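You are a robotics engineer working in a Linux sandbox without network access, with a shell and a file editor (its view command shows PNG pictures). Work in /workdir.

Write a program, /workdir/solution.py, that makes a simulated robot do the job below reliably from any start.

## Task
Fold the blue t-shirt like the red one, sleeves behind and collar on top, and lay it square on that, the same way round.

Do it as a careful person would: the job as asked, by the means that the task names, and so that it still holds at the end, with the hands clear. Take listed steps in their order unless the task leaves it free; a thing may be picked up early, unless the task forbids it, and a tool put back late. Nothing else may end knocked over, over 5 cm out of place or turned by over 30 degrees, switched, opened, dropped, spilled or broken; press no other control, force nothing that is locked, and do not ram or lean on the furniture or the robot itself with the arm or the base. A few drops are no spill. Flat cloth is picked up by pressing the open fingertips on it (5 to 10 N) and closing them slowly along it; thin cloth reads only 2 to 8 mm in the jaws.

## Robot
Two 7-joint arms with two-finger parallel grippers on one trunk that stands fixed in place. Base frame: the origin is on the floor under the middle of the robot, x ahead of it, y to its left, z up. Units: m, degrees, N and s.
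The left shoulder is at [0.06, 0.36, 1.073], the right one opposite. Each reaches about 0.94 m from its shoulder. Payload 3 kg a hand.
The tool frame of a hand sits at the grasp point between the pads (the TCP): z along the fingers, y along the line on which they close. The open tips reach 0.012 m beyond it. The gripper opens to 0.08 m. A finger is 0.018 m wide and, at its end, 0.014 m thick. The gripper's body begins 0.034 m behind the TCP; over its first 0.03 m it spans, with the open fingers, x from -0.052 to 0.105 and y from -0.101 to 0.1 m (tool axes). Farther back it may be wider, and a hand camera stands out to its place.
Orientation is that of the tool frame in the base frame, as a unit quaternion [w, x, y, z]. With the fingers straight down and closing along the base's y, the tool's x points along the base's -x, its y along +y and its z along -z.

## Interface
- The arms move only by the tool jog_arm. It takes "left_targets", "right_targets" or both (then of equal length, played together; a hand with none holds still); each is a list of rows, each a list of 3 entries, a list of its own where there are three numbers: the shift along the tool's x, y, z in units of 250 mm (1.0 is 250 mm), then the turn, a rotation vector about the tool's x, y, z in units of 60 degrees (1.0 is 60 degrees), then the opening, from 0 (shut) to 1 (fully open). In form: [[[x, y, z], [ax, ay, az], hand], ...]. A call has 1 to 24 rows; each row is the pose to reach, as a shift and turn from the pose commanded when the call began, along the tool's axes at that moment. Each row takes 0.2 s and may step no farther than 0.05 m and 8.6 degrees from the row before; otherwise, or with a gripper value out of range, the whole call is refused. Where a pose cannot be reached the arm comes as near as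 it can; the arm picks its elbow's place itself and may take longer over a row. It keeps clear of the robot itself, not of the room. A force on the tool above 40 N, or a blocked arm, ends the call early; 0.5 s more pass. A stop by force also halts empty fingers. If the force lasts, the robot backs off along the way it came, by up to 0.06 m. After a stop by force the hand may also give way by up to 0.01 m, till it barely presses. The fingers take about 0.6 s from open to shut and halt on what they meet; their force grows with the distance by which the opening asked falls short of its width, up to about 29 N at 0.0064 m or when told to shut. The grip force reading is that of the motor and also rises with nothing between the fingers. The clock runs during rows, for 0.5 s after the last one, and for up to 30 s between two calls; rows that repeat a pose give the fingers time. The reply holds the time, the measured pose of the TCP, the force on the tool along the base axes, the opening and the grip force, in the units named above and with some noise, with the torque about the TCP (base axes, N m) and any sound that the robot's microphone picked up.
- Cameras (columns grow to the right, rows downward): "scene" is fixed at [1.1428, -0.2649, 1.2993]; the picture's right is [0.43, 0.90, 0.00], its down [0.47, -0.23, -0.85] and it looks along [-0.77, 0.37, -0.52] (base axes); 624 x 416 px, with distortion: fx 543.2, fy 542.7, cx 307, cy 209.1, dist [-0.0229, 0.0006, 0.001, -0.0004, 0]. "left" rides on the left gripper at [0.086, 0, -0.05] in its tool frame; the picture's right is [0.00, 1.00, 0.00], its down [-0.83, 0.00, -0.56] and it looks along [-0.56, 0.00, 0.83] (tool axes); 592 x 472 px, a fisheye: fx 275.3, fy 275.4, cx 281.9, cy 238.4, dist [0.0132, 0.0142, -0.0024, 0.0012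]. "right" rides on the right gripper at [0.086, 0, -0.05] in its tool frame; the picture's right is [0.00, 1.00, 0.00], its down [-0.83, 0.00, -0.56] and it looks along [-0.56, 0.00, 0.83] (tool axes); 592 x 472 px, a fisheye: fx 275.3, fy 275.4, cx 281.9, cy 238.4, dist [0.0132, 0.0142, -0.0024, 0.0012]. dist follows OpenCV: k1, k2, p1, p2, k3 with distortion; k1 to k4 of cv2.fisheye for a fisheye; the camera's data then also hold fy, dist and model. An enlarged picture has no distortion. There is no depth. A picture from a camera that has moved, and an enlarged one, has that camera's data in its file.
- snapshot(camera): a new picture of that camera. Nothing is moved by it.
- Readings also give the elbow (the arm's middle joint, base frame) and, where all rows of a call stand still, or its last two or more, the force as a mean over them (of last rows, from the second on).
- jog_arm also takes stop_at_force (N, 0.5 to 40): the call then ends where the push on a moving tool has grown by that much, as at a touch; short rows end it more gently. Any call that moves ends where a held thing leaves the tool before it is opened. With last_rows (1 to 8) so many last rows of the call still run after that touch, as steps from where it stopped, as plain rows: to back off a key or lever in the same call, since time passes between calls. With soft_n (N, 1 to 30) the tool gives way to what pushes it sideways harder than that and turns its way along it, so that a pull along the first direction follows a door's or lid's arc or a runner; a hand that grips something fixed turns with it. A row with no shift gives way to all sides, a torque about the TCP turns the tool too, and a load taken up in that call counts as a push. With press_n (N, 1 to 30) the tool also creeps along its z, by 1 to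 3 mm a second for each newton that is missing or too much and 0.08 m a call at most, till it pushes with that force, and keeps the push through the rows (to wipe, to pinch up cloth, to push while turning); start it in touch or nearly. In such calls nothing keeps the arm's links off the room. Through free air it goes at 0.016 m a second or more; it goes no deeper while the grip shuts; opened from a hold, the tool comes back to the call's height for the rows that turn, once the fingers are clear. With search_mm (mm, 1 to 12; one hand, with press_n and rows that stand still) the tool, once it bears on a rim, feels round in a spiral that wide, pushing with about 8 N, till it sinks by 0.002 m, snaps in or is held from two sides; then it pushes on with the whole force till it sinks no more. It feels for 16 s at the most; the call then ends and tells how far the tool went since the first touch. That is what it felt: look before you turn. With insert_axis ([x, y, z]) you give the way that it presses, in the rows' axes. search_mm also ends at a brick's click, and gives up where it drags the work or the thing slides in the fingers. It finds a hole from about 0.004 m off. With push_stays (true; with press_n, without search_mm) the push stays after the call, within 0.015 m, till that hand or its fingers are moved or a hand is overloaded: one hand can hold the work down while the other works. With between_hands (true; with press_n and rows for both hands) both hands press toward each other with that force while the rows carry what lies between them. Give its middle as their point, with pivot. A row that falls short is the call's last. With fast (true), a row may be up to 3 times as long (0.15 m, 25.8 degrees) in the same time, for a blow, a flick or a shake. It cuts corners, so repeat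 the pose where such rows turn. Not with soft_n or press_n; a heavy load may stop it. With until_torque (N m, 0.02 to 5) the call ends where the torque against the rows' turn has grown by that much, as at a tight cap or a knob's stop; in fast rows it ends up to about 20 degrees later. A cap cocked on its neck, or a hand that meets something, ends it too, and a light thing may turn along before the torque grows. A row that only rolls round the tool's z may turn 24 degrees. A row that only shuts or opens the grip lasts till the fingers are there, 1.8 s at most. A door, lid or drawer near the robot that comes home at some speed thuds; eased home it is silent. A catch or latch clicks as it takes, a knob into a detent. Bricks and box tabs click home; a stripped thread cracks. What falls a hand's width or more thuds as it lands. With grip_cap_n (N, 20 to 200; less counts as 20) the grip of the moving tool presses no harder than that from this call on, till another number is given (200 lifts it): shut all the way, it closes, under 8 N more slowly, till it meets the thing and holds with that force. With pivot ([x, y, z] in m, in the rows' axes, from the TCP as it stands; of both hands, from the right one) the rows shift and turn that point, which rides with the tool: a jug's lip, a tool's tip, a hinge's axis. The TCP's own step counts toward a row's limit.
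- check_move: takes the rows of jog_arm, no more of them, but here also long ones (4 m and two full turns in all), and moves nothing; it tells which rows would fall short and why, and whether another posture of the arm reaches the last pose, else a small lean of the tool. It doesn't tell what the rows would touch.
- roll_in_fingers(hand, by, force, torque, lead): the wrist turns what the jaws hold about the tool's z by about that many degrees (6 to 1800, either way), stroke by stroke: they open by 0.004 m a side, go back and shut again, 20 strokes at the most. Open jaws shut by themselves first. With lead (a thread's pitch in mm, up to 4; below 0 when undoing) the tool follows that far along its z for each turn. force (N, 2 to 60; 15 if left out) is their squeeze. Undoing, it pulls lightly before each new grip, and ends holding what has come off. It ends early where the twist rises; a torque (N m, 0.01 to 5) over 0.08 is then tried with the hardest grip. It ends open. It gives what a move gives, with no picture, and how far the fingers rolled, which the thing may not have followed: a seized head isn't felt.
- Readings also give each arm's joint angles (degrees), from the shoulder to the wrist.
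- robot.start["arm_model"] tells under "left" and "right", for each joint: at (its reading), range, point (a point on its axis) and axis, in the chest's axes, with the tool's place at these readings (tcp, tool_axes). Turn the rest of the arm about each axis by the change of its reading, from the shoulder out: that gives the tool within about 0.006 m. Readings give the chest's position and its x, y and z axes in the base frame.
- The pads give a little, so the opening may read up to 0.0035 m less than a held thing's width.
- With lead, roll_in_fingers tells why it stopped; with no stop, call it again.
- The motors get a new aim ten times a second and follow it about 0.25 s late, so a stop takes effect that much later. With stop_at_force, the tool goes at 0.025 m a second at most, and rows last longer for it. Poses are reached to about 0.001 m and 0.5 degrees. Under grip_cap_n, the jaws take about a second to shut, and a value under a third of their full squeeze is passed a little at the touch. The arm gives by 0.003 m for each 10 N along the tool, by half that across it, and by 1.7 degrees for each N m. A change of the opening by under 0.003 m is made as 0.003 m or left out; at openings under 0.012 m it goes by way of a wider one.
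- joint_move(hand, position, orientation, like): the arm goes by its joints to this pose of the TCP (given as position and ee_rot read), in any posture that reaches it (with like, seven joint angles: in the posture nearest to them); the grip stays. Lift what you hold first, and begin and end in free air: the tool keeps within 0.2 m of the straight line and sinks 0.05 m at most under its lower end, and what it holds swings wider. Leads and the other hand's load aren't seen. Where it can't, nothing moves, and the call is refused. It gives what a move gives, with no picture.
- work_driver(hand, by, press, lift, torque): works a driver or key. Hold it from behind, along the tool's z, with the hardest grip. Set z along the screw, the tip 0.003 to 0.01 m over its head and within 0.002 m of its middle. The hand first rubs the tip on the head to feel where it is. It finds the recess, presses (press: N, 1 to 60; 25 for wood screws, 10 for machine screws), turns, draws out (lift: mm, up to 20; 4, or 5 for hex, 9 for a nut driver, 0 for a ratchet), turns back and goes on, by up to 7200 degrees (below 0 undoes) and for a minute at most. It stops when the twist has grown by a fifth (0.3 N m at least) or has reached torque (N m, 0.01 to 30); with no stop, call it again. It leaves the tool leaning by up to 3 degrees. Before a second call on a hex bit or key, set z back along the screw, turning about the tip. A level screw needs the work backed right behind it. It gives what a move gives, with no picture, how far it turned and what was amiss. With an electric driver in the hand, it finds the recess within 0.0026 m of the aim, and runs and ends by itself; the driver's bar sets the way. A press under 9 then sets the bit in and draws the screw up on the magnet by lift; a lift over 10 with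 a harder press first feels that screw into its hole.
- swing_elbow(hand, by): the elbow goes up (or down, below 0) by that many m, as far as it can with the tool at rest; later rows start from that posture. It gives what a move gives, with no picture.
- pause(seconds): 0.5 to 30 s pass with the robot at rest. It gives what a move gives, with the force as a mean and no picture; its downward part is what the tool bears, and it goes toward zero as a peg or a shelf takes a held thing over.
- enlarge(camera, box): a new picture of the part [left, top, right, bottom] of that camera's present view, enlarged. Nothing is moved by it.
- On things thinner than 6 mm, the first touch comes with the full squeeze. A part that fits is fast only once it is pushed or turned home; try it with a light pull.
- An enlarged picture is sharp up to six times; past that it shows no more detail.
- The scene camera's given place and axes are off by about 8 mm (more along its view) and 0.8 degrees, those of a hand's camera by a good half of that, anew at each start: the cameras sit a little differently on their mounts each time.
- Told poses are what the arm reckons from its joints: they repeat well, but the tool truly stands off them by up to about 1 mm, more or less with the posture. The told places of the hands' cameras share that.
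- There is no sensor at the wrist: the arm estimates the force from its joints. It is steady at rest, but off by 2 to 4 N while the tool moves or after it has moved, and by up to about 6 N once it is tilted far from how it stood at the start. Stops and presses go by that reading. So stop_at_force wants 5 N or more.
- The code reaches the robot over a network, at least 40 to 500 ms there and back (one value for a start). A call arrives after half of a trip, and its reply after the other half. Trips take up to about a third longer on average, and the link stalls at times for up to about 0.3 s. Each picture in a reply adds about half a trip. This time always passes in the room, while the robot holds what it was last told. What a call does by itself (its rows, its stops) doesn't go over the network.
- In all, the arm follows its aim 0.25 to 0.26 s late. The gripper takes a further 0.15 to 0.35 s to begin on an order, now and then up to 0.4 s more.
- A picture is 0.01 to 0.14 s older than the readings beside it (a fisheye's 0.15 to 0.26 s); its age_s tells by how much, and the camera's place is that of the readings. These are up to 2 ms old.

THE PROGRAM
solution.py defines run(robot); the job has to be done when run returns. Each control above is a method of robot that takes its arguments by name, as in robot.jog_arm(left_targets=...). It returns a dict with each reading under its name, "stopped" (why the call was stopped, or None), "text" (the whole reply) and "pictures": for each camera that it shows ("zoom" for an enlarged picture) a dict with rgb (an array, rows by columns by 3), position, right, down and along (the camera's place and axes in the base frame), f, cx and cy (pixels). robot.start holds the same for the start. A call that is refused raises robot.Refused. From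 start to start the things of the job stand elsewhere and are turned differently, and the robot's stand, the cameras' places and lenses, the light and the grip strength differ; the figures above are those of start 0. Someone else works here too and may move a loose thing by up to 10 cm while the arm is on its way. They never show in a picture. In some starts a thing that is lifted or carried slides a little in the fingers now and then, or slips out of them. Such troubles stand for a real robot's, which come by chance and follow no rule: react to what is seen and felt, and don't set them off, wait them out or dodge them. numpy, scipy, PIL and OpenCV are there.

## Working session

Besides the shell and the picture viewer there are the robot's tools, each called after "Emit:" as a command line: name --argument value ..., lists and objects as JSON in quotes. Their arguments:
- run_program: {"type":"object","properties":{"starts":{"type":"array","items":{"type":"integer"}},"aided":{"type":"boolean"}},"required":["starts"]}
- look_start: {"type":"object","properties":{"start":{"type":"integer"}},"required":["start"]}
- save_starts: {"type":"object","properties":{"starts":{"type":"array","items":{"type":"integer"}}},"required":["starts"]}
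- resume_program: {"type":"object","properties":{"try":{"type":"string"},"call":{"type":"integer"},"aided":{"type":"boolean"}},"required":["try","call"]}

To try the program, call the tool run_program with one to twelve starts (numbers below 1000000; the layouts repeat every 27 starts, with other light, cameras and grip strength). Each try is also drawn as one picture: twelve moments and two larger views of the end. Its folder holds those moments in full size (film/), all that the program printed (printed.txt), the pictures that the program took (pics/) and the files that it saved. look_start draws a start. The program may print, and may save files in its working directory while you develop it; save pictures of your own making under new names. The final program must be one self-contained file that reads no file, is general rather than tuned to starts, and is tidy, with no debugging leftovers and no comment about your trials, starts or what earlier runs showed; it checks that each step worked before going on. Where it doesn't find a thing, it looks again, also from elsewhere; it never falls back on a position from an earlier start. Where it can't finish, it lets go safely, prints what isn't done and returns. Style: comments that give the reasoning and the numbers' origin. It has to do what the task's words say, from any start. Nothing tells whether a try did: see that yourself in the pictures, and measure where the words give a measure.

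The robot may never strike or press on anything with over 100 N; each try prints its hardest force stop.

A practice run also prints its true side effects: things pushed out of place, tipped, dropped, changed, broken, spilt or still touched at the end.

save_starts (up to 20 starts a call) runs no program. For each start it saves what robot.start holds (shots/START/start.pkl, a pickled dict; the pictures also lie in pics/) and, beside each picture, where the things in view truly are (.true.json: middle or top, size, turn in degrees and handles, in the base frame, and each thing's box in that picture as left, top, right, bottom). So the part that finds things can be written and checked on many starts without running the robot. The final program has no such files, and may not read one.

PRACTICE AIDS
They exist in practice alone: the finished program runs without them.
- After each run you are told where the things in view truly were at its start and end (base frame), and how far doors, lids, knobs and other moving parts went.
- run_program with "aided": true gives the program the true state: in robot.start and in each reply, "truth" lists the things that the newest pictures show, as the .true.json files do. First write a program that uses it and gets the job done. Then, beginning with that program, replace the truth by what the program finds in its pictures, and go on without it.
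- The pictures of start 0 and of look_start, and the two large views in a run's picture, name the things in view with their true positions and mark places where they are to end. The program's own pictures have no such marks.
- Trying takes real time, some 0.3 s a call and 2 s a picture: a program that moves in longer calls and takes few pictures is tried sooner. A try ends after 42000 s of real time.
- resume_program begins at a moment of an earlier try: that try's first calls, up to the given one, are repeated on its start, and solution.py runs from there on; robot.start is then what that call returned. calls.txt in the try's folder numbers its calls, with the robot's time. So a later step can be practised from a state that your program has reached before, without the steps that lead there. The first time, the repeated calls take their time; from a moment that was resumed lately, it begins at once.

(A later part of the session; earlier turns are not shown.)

View /workdir/tmp/a.jpg

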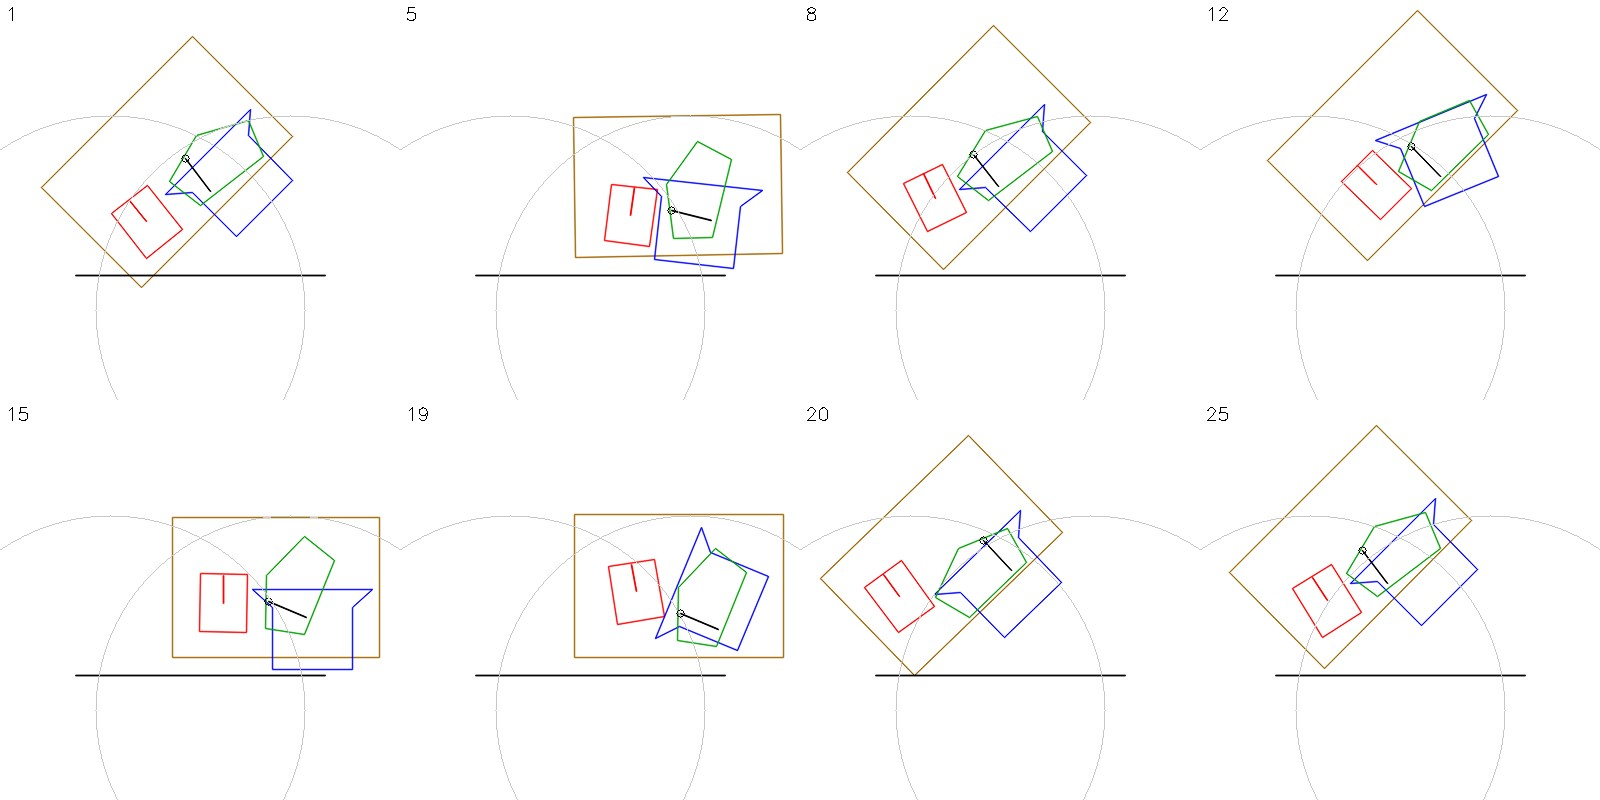

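```bash
cd /workdir && wc -l src/*.py && cat src/a_head.py src/b_vision.py
```

```text
   95 src/a_head.py
  464 src/b_vision.py
  138 src/c_arms.py
  194 src/d_plan.py
  446 src/e_steps.py
 1337 total
"""Fold the blue t-shirt like the red one and lay it on the pile.

Cloth slides on the table, so every fold is made in the air, by gravity:
  1. spread: take a cuff, find the other cuff on the hanging shirt, pull the
     two apart and lay the shirt down with its front up;
  2. halve: lift it by the line half way between collar and hem and lay it down
     doubled, collar half on top;
  3. stack: lift it by the line that becomes one side of the parcel, so that this
     side's sleeve falls behind, and lay it on the pile with a stroke out and back
     that leaves the other side and sleeve underneath.
Every stage is measured from above before the next one is begun.
Lengths are in m, angles in degrees, in the base frame unless said otherwise.
"""
from collections import namedtuple
from contextlib import suppress
from itertools import combinations, product

import cv2
import numpy as np
from scipy.ndimage import gaussian_filter, maximum_filter
from scipy.optimize import least_squares
from scipy.signal import find_peaks
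from scipy.spatial.transform import Rotation

HANDS = ('left', 'right')
OTHER = {'left': 'right', 'right': 'left'}
SIGN = {'left': 1, 'right': -1}
SHOULDER = {h: np.array([0.06, 0.36 * SIGN[h], 1.073]) for h in HANDS}
TIP = 0.012            # the finger tips reach this far beyond the TCP
UP = np.array([0.0, 0.0, 1.0])

# The shirt, measured lying flat.
BODY = 0.315           # width
CUFF = 0.092           # length of a sleeve's open end
SPAN = 0.48            # between the sleeves' tips
DISC = 0.077           # diameter of the orange print on the centre line of the front
CREASE = 0.05          # half way from collar to hem lies this far below the print's middle
NECK = 0.104           # the collar's seam dips to this far above the print's middle
LAYER = 0.005          # one layer holds the pressing tips this far off the table


class Failed(Exception):
    """A step did not do what it should; the message says what."""


class FaceDown(Failed):
    """The shirt lies flat, but shows its back."""


class Moved(Failed):
    """The shirt is no longer where it was seen; a new look is enough."""


# ---------------------------------------------------------------- plane geometry

def unit(angle):
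    return np.array([np.cos(np.radians(angle)), np.sin(np.radians(angle))])


def bearing(v):
    return float(np.degrees(np.arctan2(v[1], v[0])))


def wrap(angle, about=0.0):
    return (angle - about + 180) % 360 - 180 + about


def at(xy, z):
    return np.array([xy[0], xy[1], z])


class Frame(namedtuple('Frame', 'origin angle')):
    """Axes on the table. On a shirt, 'ahead' is towards the collar."""

    def axes(self):
        return np.array([unit(self.angle), unit(self.angle + 90)])

    def world(self, ahead_left):
        return self.origin + np.asarray(ahead_left, float) @ self.axes()

    def local(self, xy):
        return (np.asarray(xy)[..., :2] - self.origin) @ self.axes().T

    def moved(self, ahead, left=0.0, turn=0.0):
        return Frame(self.world((ahead, left)), self.angle + turn)


class Slab(namedtuple('Slab', 'frame half top')):
    """A level rectangle: the table top or the top of the pile."""

    def outside(self, xy, corner=0.0):
        """Distance from the outline (its corners rounded by a radius), below zero within it."""
        d = np.abs(self.frame.local(xy)) - self.half + corner
        return np.linalg.norm(np.maximum(d, 0), axis=-1) + np.minimum(d.max(-1), 0) - corner


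# ---------------------------------------------------------------- pictures

def project(pic, points):
    """Pixel columns and rows of points, and whether the camera has them in free view."""
    d = points - pic['position']
    x, y, z = d @ pic['right'], d @ pic['down'], d @ pic['along']
    k = pic['dist']
    if pic.get('model') == 'fisheye':
        r = np.hypot(x, y) + 1e-9
        t = np.arctan2(r, z)
        seen = t < 1.02                       # the lens's image circle
        g = t * (1 + k[0] * t**2 + k[1] * t**4 + k[2] * t**6 + k[3] * t**8) / r
        u, v = x * g, y * g
    else:
        u, v = x / np.maximum(z, 0.02), y / np.maximum(z, 0.02)
        r2 = u * u + v * v
        seen = (z > 0.02) & (r2 < 1.2)
        g = 1 + k[0] * r2 + k[1] * r2**2 + k[4] * r2**3
        u, v = (u * g + 2 * k[2] * u * v + k[3] * (r2 + 2 * u * u),
                v * g + k[2] * (r2 + 2 * v * v) + 2 * k[3] * u * v)
    col, row = pic['cx'] + pic['f'] * u, pic['cy'] + pic.get('fy', pic['f']) * v
    rows, cols = pic['rgb'].shape[:2]
    seen &= (col > 0) & (col < cols - 1) & (row > 0) & (row < rows - 1)
    if 'tool' in pic:
        # Where does the line of sight cross the plane of the fingers' near faces?
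        tcp, rot, width = pic['tool']
        eye, ray = (pic['position'] - tcp) @ rot, d @ rot
        s = (0.012 - eye[0]) / np.minimum(ray[..., 0], -1e-6)
        side, depth = np.abs(eye[1] + s * ray[..., 1]), eye[2] + s * ray[..., 2]
        seen &= (depth > -0.02) & ~((depth < TIP + 0.008) & (side > width / 2 - 0.012))
    return col, row, seen


def sample(pic, points):
    """The picture's colours at a grid of points; black where they can't be seen."""
    col, row, seen = project(pic, points)
    rgb = cv2.remap(pic['rgb'], col.astype('f4'), row.astype('f4'), cv2.INTER_LINEAR)
    rgb[~seen] = 0
    return rgb, seen


def camera_axes(pic):
    return np.array([pic['right'], pic['down'], pic['along']])


def remounted(pic, error):
    """The picture with its camera shifted (error[:3]) and turned (error[3:], radians) in its own axes."""
    axes = camera_axes(pic)
    right, down, along = Rotation.from_rotvec(error[3:]).as_matrix().T @ axes
    return dict(pic, position=pic['position'] + error[:3] @ axes, right=right, down=down, along=along)


def landmarks(pic):
    """Lines of sight (in the camera's axes) and descriptors of a hand camera's view of the room."""
    points, marks = cv2.SIFT_create(1500, contrastThreshold=0.02).detectAndCompute(
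        cv2.cvtColor(pic['rgb'], cv2.COLOR_RGB2GRAY), None)
    if len(points) < 10:
        return np.zeros((0, 3)), None
    lens = np.array([[pic['f'], 0, pic['cx']], [0, pic['fy'], pic['cy']], [0, 0, 1]])
    pixels = np.array([[p.pt for p in points]]) - 0.25         # SIFT's enlarged first octave adds this
    rays = np.c_[cv2.fisheye.undistortPoints(pixels, lens, np.array(pic['dist']))[0], np.ones(len(points))]
    rays /= np.linalg.norm(rays, axis=1, keepdims=True)
    free = project(pic, pic['position'] + rays @ camera_axes(pic))[2]
    return rays[free], marks[free]


def mount_error(pics):
    """How a hand's camera is off its told place, from pictures of the room at rest.

    Two lines of sight to the same landmark must cross; the error is fitted so that they do.
    """
    views = [(pic, *landmarks(pic)) for pic in pics]
    pairs = []
    for (p, rays_p, marks_p), (q, rays_q, marks_q) in combinations([v for v in views if len(v[1]) >= 10], 2):
        matches = [a for a, b in cv2.BFMatcher().knnMatch(marks_p, marks_q, k=2) if a.distance < 0.75 * b.distance]
        pairs.append((p, q, rays_p[[m.queryIdx for m in matches]], rays_q[[m.trainIdx for m in matches]]))

    def misses(error):
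        angles = [np.zeros(0)]
        for p, q, a, b in pairs:
            p, q = remounted(p, error), remounted(q, error)
            base, a, b = q['position'] - p['position'], a @ camera_axes(p), b @ camera_axes(q)
            normals = np.c_[np.cross(base, a), np.cross(base, b)]
            angles.append((normals[:, :3] * b).sum(1) / (np.linalg.norm(normals, axis=1) + 1e-9))
        return np.concatenate(angles)

    error, usual = np.zeros(6), np.repeat([0.005, 0.01], 3)    # the mounts' stated scatter
    likely = np.abs(misses(error)) < 0.05
    for noise in (0.01, 0.003, 0.0015):                        # down to 0.4 pixels
        error = least_squares(lambda e: np.r_[misses(e)[likely] / noise, e / usual], error,
                              loss='cauchy', x_scale=0.005).x
    return error if (np.abs(error) < 4 * usual).all() else np.zeros(6)


def channels(rgb):
    # Ratios of channels hold in any light; the 8 keeps dark grain from making colours.
    return np.moveaxis(rgb.astype('f4') + 8, -1, 0)


def is_blue(rgb):
    r, g, b = channels(rgb)
    return (b > 1.25 * r) & (b > 1.05 * g)


def is_red(rgb):
    r, g, b = channels(rgb)
    return (r > 1.5 * g) & (b > 0.75 * g)


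def disc_kernel(radius):
    return cv2.getStructuringElement(cv2.MORPH_ELLIPSE, (2 * radius + 1,) * 2)


def main_blob(mask, close=2):
    """The largest patch of a mask with its holes filled, and its outline."""
    mask = cv2.morphologyEx(mask.astype('u1'), cv2.MORPH_CLOSE, disc_kernel(close))
    mask = cv2.morphologyEx(mask, cv2.MORPH_OPEN, disc_kernel(1))
    outlines, _ = cv2.findContours(mask, cv2.RETR_EXTERNAL, cv2.CHAIN_APPROX_NONE)
    if not outlines:
        raise Failed('the shirt is not in the picture')
    outline = max(outlines, key=cv2.contourArea)
    blob = cv2.drawContours(np.zeros_like(mask), [outline], -1, 1, -1)
    return blob > 0, outline[:, 0]


class TopView:
    """A picture redrawn as a map of the level plane at height z around a frame."""

    def __init__(self, pic, frame, z, half, step=0.001):
        self.frame, self.step = frame, step
        ticks = np.arange(-half, half, step)
        self.local = np.stack(np.meshgrid(ticks, ticks), -1)
        self.xy = frame.world(self.local)
        self.rgb, self.seen = sample(pic, np.dstack([self.xy, np.full(self.xy.shape[:2], z)]))

    def blob(self, mask):
        """The main patch of a mask, and its outline in the base frame."""
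        blob, outline = main_blob(mask)
        return blob, self.xy[outline[:, 1], outline[:, 0]]

    def area(self, mask):
        return mask.sum() * self.step**2


def locate(pics, colour, heights, near=None):
    """The hand-sized patch of a colour on which two or more cameras agree, or None."""
    best, place = 0.25, None
    for z in heights:
        views = [TopView(p, Frame(np.array([0.6, 0.0]), 0), z, 0.9, 0.01) for p in pics]
        votes = sum(colour(v.rgb) * 1.0 for v in views)
        against = sum((v.seen & ~colour(v.rgb)) * 1.0 for v in views)
        score = cv2.GaussianBlur(np.clip(votes - 1, 0, 2) - 0.5 * (votes > 0) * (against > 0), (0, 0), 6)
        xy = views[0].xy
        if near is not None:
            score *= np.linalg.norm(xy - near[:2], axis=-1) < 0.55
        i = np.unravel_index(score.argmax(), score.shape)
        if score[i] > best:
            best, place = score[i], at(xy[i], z)
    return place


def best_rectangle(score):
    """Angle, centre and half sides (in cells) of the rectangle round the middle with the highest sum."""
    mid, best = len(score) // 2, None
    for angle in np.arange(-45, 45, 1.0):
        turned = cv2.warpAffine(score, cv2.getRotationMatrix2D((mid, mid), angle, 1), score.shape)
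        lo, hi = np.full(2, mid - 15), np.full(2, mid + 15)
        for axis in (0, 1) * 3:               # move each pair of sides to its best place in turn
            band = turned[lo[1]:hi[1]].sum(0) if axis == 0 else turned[:, lo[0]:hi[0]].sum(1)
            total = np.r_[0, np.cumsum(band)]
            lo[axis], hi[axis] = total[:mid].argmin(), mid + total[mid:].argmax()
        value = total[hi[1]] - total[lo[1]]
        if best is None or value > best[0]:
            best = value, angle, (lo + hi - 1) / 2 - mid, (hi - lo) / 2
    return best[1:]


def find_table(pics, z, things):
    """The table top: a rectangle round the things, coloured unlike what lies beyond it.

    Floor and wood are alike, and differ from camera to camera, so each picture's own colours
    within and beyond the rectangle are counted, and the rectangle is fitted to them anew.
    """
    frame, step = Frame(np.mean(things, 0), 0), 0.005
    views = [TopView(p, frame, z, 0.9, step) for p in pics]
    xy = views[0].xy
    near = np.min([np.linalg.norm(xy - t, axis=-1) for t in things], 0)
    within, beyond = near < 0.2, near > 0.5
    for _ in range(4):
        score = np.full(near.shape, -0.05, 'f4')
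        for view in views:
            cloth = cv2.dilate((is_red(view.rgb) | is_blue(view.rgb)).astype('u1'), disc_kernel(5)) > 0
            cloth &= near < 0.22
            seen = (cv2.erode(view.seen.astype('u1'), disc_kernel(2)) > 0) & ~cloth
            r, g, b = np.log(channels(cv2.blur(view.rgb, (3, 3))))
            tone = np.clip(np.dstack([(r - g) * 50 + 8, (g - b) * 25 + 8, g * 8 - 16]), 0, 31).astype(int)
            odds = []
            for part in (within, beyond):
                counts = np.histogramdd(tone[part & seen], [np.arange(33)] * 3)[0]
                counts = gaussian_filter(counts, (0.7, 0.7, 1.5)) / max(counts.sum(), 1)
                odds.append(np.log(counts[tuple(np.moveaxis(tone, -1, 0))] + 1e-4))
            score += seen * np.clip(odds[0] - odds[1] - 0.5, -1.5, 1) + 0.5 * cloth
        angle, centre, half = best_rectangle(score)
        table = Slab(Frame(frame.origin, angle).moved(*centre * step), half * step, z)
        within, beyond = table.outside(xy) < -0.02, table.outside(xy) > 0.02
    return table._replace(half=table.half - 0.006)             # its rim shows too


def edge_line(outline, frame, side, start, end):
    """Offset (at ahead = 0) and slope of a shape's left (+1) or right (-1) edge over a stretch."""
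    p = frame.local(outline)
    cuts = np.arange(start, end, 0.004)
    rim = [(a, side * (side * p[m, 1]).max()) for a in cuts if (m := np.abs(p[:, 0] - a) < 0.002).any()]
    if len(rim) < 0.7 * len(cuts):
        raise Failed('an edge of the shirt is missing')
    a, b = np.array(rim).T
    i, j = np.triu_indices(len(a), len(a) // 4)
    slope = np.median((b[j] - b[i]) / (a[j] - a[i]))     # medians pass over folds and sleeves
    return float(np.median(b - slope * a)), float(slope)


def find_pile(pic, near, top):
    """The red shirt's rectangle, 'ahead' towards its collar."""
    # Its edges are rounded: the outline lies 15 mm below the top.
    view = TopView(pic, Frame(near[:2], 0), top - 0.015, 0.24)
    blob, outline = view.blob(is_red(view.rgb))
    centre, size, angle = cv2.minAreaRect(outline.astype('f4'))
    if not 0.14 < min(size) <= max(size) < 0.3 or view.area(blob) < 0.8 * size[0] * size[1]:
        raise Failed('the red shirt is not in full view')
    frame = Frame(np.array(centre), angle + 90 * (size[1] > size[0]))
    # The fold is a full straight edge; of the collar only two points reach the rectangle's end.
    ahead = frame.local(view.xy[blob])[:, 0]
    if (ahead > max(size) / 2 - 0.015).sum() > (ahead < 0.015 - max(size) / 2).sum():
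        frame = frame.moved(0, turn=180)
    (left, a), (right, b) = (edge_line(outline, frame, s, -0.08, 0.08) for s in (1, -1))
    frame = frame.moved(0, (left + right) / 2, np.degrees((a + b) / 2))
    return Slab(frame._replace(angle=wrap(frame.angle)), np.array([max(size), left - right]) / 2, top)


def shirt_shape(view):
    """The blue shirt with its print: mask, outline, and the print's middle or None."""
    blue = is_blue(view.rgb)
    r, g, b = channels(view.rgb)
    # The print is much more saturated than wood, and lies within the shirt's hull.
    hull = cv2.convexHull(main_blob(blue, 4)[1])
    within = cv2.fillConvexPoly(np.zeros(blue.shape, 'u1'), hull, 1) > 0
    around = view.seen & ~within & ~is_red(view.rgb)
    orange = within & (r > 1.05 * g) & (b / r < 0.72 * np.median((b / r)[around]))
    orange = cv2.morphologyEx(orange.astype('u1'), cv2.MORPH_OPEN, disc_kernel(3)) > 0
    leaf = within & (g > 1.1 * r)
    blob, outline = view.blob(blue | leaf | (cv2.dilate(orange.astype('u1'), disc_kernel(4)) > 0) & within)
    if view.area(orange) < 0.3 * np.pi / 4 * DISC**2:
        return blob, outline, None
    return blob, outline, fit_disc(view, orange)


def fit_disc(view, orange):
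    """Middle of the print, of which a part may be folded away."""
    rim = view.blob(orange)[1]
    centre = rim.mean(0)
    for tolerance in (0.02, 0.01, 0.006, 0.004, 0.004):
        d = rim - centre
        r = np.linalg.norm(d, axis=1)
        on = r > np.percentile(r, 75) - tolerance      # a cut-off side lies inside the circle
        # The last row holds the radius loosely to the known one.
        terms = np.r_[np.c_[d[on] / r[on, None], np.ones(on.sum())], [[0, 0, 4]]]
        centre = centre + np.linalg.lstsq(terms, np.r_[r[on], 4 * DISC / 2], rcond=None)[0][:2]
    return centre


def find_corners(outline):
    """Corners of a lying shirt as (misfit, tip, direction into the cloth), likely cuff tips first."""
    if cv2.contourArea(outline.astype('f4'), True) < 0:
        outline = outline[::-1]
    arm = 16                                  # outline points lie about 1 mm apart
    back, on = outline - np.roll(outline, arm, 0), np.roll(outline, -arm, 0) - outline
    turn = wrap(np.degrees(np.arctan2(on[:, 1], on[:, 0]) - np.arctan2(back[:, 1], back[:, 0])))
    turn = gaussian_filter(turn, 1.5, mode='wrap')
    corners = np.flatnonzero((turn > 45) & (turn == maximum_filter(turn, 2 * arm, mode='wrap')))
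    middle = outline.mean(0)
    reach = np.linalg.norm(outline - middle, axis=1)
    found = []
    for n, i in enumerate(corners):
        # A cuff is a straight edge of known length between two square corners.
        # The sleeve slants down, so its tip is the corner farther from the middle.
        misfit = 8 - 10 * reach[i]
        for j, way in ((corners[(n + 1) % len(corners)], 1), (corners[n - 1], -1)):
            if reach[j] < reach[i]:
                edge = outline[(i + way * np.arange(way * (j - i) % len(outline))) % len(outline)]
                chord = outline[j] - outline[i]
                bulge = np.abs((edge - outline[i]) @ unit(bearing(chord) + 90)).max()
                misfit = min(misfit, abs(np.linalg.norm(chord) - CUFF) / 0.01 + bulge / 0.005
                             + (abs(turn[i] - 85) + abs(turn[j] - 85)) / 45)
        found.append((misfit, outline[i], bearing(on[i] - back[i])))
    return sorted(found, key=lambda corner: corner[0])


def measure_spread(pic, guess, table):
    """Frame of the spread shirt, its origin on the line to lift it by, and its outline."""
    view = TopView(pic, guess, table.top + LAYER, 0.34)
    _, outline, disc = shirt_shape(view)
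    # The side seams run straight from the armpits, just below the print, to the table's edge.
    frame = guess.moved(0.03) if disc is None else Frame(disc, guess.angle)
    sides, armpits, rim = [], [], frame.local(outline)
    for side in (1, -1):
        ends = [e for e in np.arange(-0.08, -0.16, -0.005)
                if table.outside(frame.world((e, side * BODY / 2))) < 0]
        offset, slope = edge_line(outline, frame, side, min(ends, default=-0.08), -0.03)
        sleeve = (side * (rim[:, 1] - offset - slope * rim[:, 0]) > 0.02) & (rim[:, 0] > -0.08)
        sides.append((offset, slope))
        armpits.append(rim[sleeve, 0].min(initial=1))
    (left, a), (right, b) = sides
    width = left - right - CREASE * (a - b)
    if abs(width - BODY) > 0.03 or abs(left + right) / 2 > 0.03 or abs(a - b) > 0.25 or max(armpits) > 0.08:
        raise Failed('the spread shirt does not lie flat')
    # The part above the sleeves' tips lies folded back, under the shirt or else over the print.
    if disc is None:
        frame = frame.moved(np.mean(armpits) + 0.006, (left + right) / 2, np.degrees((a + b) / 2))
    else:
        frame = frame.moved(0, (left + right) / 4, np.degrees((a + b) / 2))
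    # Unfolded, the shoulders are 0.133 above the print where the hands go; keep the jaws clear of that flap.
    rim = frame.local(outline)
    top = min(rim[np.abs(rim[:, 1] - y) < 0.005, 0].max(initial=0) for y in (HALF_HOLD, -HALF_HOLD))
    return frame.moved(-np.clip(0.133 - 2 * top + 0.027, CREASE, CREASE + 0.01)), outline


def find_neck(view, blob, guess):
    """Lowest point of the collar's seam, a dark arc, within 0.05 of a guess.

    The view must have the shirt's axes and a step of 1 mm.
    """
    shade = cv2.GaussianBlur(np.log(view.rgb.astype('f4').sum(-1) + 24), (0, 0), 1.2)
    groove = np.minimum(cv2.morphologyEx(shade, cv2.MORPH_BLACKHAT, disc_kernel(5)), 0.08)
    groove *= cv2.erode(blob.astype('u1'), disc_kernel(3))
    arc = np.zeros((141, 141), 'f4')          # the lowest 40 mm of the seam, which is 100 mm wide there
    cv2.ellipse(arc, (70 + 72, 70), (72, 56), 0, 117, 243, 1.0, 2)
    arc = cv2.GaussianBlur(arc, (0, 0), 1.5) - cv2.GaussianBlur(arc, (0, 0), 7)
    match = cv2.filter2D(groove, -1, arc / np.abs(arc).sum())
    match *= np.linalg.norm(view.xy - guess, axis=-1) < 0.05
    if match.max() < 0.009:                   # the seam gives about 0.02
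        raise Failed('the collar does not show')
    return view.xy[np.unravel_index(match.argmax(), match.shape)]


def measure_halved(pic, guess, table):
    """Frame of the doubled shirt, its origin in the middle of the fold, its length and outline."""
    view = TopView(pic, guess, table.top + 2 * LAYER, 0.36)
    blob, outline, disc = shirt_shape(view)
    if disc is None:
        raise FaceDown('the front of the doubled shirt does not show')
    back, slope = edge_line(outline, Frame(disc, guess.angle + 90), 1, -0.13, 0.13)
    frame = Frame(disc, guess.angle).moved(-back, 0, np.degrees(slope))
    neck = frame.local(find_neck(view, blob, frame.world((back + NECK, 0))))
    rim = frame.local(outline)
    length = rim[np.abs(rim[:, 1]) < 0.1, 0].max()
    widths = [edge_line(outline, frame, side, 0.02, 0.14)[0] for side in (1, -1)]
    print(f'doubled: {length:.3f} long, fold {back:.3f} below the print, collar at {neck.round(3)}')
    if abs(back - CREASE - 0.003) > 0.017 or length > 0.25 or abs(neck[1]) > 0.022 or np.abs(widths).min() < 0.125:
        raise Failed('the doubled shirt is askew')
    # The top half's centre line runs through print and collar; go half way from the fold's normal to it.
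    return frame.moved(0, 0, np.degrees(neck[1] / NECK) / 2), length, outline


def measure_parcel(pic, pile):
    """How far the parcel is from neat: the worst of its faults, as a share of what the task allows."""
    view = TopView(pic, pile.frame, pile.top + 0.02, 0.3)
    blob, outline, _ = shirt_shape(view)
    neck = pile.frame.local(find_neck(view, blob, pile.frame.world((pile.half[0] - 0.07, 0))))
    rim = pile.frame.local(outline)
    low, high = rim.min(0), rim.max(0)
    edges = np.r_[low + pile.half, high - pile.half]
    size = high - low - 2 * pile.half
    # Whatever reaches beyond the straight run of a side or of the fold sticks out.
    out = []
    for turn, axis in ((0, 0), (180, 0), (90, 1)):
        frame = pile.frame.moved(0, 0, turn)
        offset, slope = edge_line(outline, frame, 1, 0.03 - pile.half[axis], pile.half[axis] - 0.03)
        p = frame.local(outline)
        out.append((p[:, 1] - offset - slope * p[:, 0]).max())
    filled = view.area(blob) / np.prod(high - low)
    off_centre = neck[1] - (low[1] + high[1]) / 2
    print(f'parcel: edges off by {edges.round(3)}, size by {size.round(3)}, collar by {off_centre:.3f},'
          f' sticks out by {max(out):.3f}, fills {filled:.2f} of its rectangle')
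    return max(np.abs(np.r_[edges, size, off_centre]).max() / 0.025, max(out) / 0.015, (1 - filled) / 0.22)


def lies_as_before(pic, outline, z, spot, radius):
    """Whether the shirt around a spot still has the outline that was measured."""
    view = TopView(pic, Frame(spot, 0), z, radius, 0.002)
    cells = np.round((outline - view.xy[0, 0]) / view.step).astype('i4')
    was = cv2.fillPoly(np.zeros(view.seen.shape, 'u1'), [cells], 1)
    now = is_blue(view.rgb)
    gone = view.seen & ~now & (cv2.erode(was, disc_kernel(6)) > 0)
    come = now & (cv2.dilate(was, disc_kernel(6)) == 0)
    # The print isn't blue: allow for its area where the view is large enough to hold it.
    allowed = 0.04 * view.area(view.seen)
    return view.area(come) < allowed and view.area(gone) < allowed + 1.3 * DISC**2 * (radius > 0.1)


def track_pile(pics, pile):
    """The pile's place from pictures in which the hanging shirt hides part of it."""
    def fit(turn):
        views = [TopView(p, pile.frame.moved(0, 0, turn), pile.top - 0.015, 0.3, 0.003) for p in pics]
        # Red counts for the pile and bright table against it; cloth and shade tell nothing.
        score = sum(is_red(v.rgb) * 1.0 - (v.seen & ~is_red(v.rgb) & (v.rgb[..., 0] > 1.1 * v.rgb[..., 2]))
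                    for v in views)
        box = tuple(int(n) | 1 for n in 2 * pile.half / 0.003)
        sums = cv2.blur(score.astype('f4'), box)
        i = np.unravel_index(sums.argmax(), sums.shape)
        return sums[i], turn, views[0].xy[i], sums[len(sums) // 2, len(sums) // 2]
    best, turn, centre, _ = max((fit(t) for t in range(-24, 25, 2)), key=lambda f: f[0])
    if np.linalg.norm(centre - pile.frame.origin) < 0.018 or fit(0)[3] > 0.85 * best or best < 0.3:
        return pile
    print('the pile has been moved')
    return pile._replace(frame=Frame(centre, pile.frame.angle + turn))


def lowest_tips(pic, hook):
    """Directions from the camera to the tips along the lower edge of a shirt that hangs from a point."""
    across = at(unit(bearing(hook - pic['position']) + 90), 0)
    lateral, drop = np.arange(-0.2, 0.2, 0.002), np.arange(0.08, 0.6, 0.002)
    rgb, seen = sample(pic, hook + lateral[None, :, None] * across - drop[:, None, None] * UP)
    r, g, b = channels(rgb)
    # Seen from below against the lit room the cloth is dark, and its rim as grey as the walls.
    # Black things in the room are so too: grey counts only within 0.01 of what is plainly blue.
    room = seen & (g > np.percentile(g[seen], 50)) & (g < 255)
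    dark = seen & (r < 0.5 * np.percentile(r[seen], 75))
    blueness = cv2.blur(b, (3, 3)) / cv2.blur(r, (3, 3)) / np.median((b / r)[room])
    core = cv2.morphologyEx((dark & (blueness > 1.15)).astype('u1'), cv2.MORPH_OPEN, disc_kernel(1))
    blob, _ = main_blob(dark & (blueness > 0.93) & (cv2.dilate(core, disc_kernel(5)) > 0), close=1)
    depth = np.where(blob, drop[:, None], 0).max(0)
    tips = []
    for i in find_peaks(gaussian_filter(depth, 0.7), height=0.2, prominence=0.005, distance=10)[0]:
        near = (np.abs(lateral - lateral[i]) < 0.014) & (np.abs(depth - depth[i]) < 0.004)
        ray = hook + lateral[near].mean() * across - depth[near].max() * UP - pic['position']
        tips.append(ray / np.linalg.norm(ray))
    return tips


def crossing(lines):
    """The point nearest to lines of sight (eye, direction), and the farthest that one of them passes from it."""
    across = np.array([np.eye(3) - np.outer(ray, ray) for _, ray in lines])
    eyes = np.array([eye for eye, _ in lines])
    point = np.linalg.lstsq(across.sum(0), np.einsum('nij,nj->i', across, eyes), rcond=None)[0]
    return point, np.linalg.norm(np.einsum('nij,nj->ni', across, point - eyes), axis=1).max()


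def hanging_tips(pics, hook):
    """The tips of a hanging shirt on which several pictures agree, from the lowest up."""
    sights = [[None] + [(pic['position'], ray) for ray in lowest_tips(pic, hook)] for pic in pics]
    found = []
    for choice in product(*sights):
        lines = [line for line in choice if line]
        if len(lines) >= 2:
            point, miss = crossing(lines)
            if miss < 0.003 * len(lines) and np.linalg.norm((point - hook)[:2]) < 0.14 and hook[2] - point[2] < 0.54:
                found.append((miss - len(lines), point, {id(line) for line in lines}))
    tips, used = [], set()
    for _, point, lines in sorted(found, key=lambda f: f[0]):
        if not lines & used and all(np.linalg.norm(point - tip) > 0.03 for tip in tips):
            tips.append(point)
            used |= lines
    return sorted(tips, key=lambda tip: tip[2])
```

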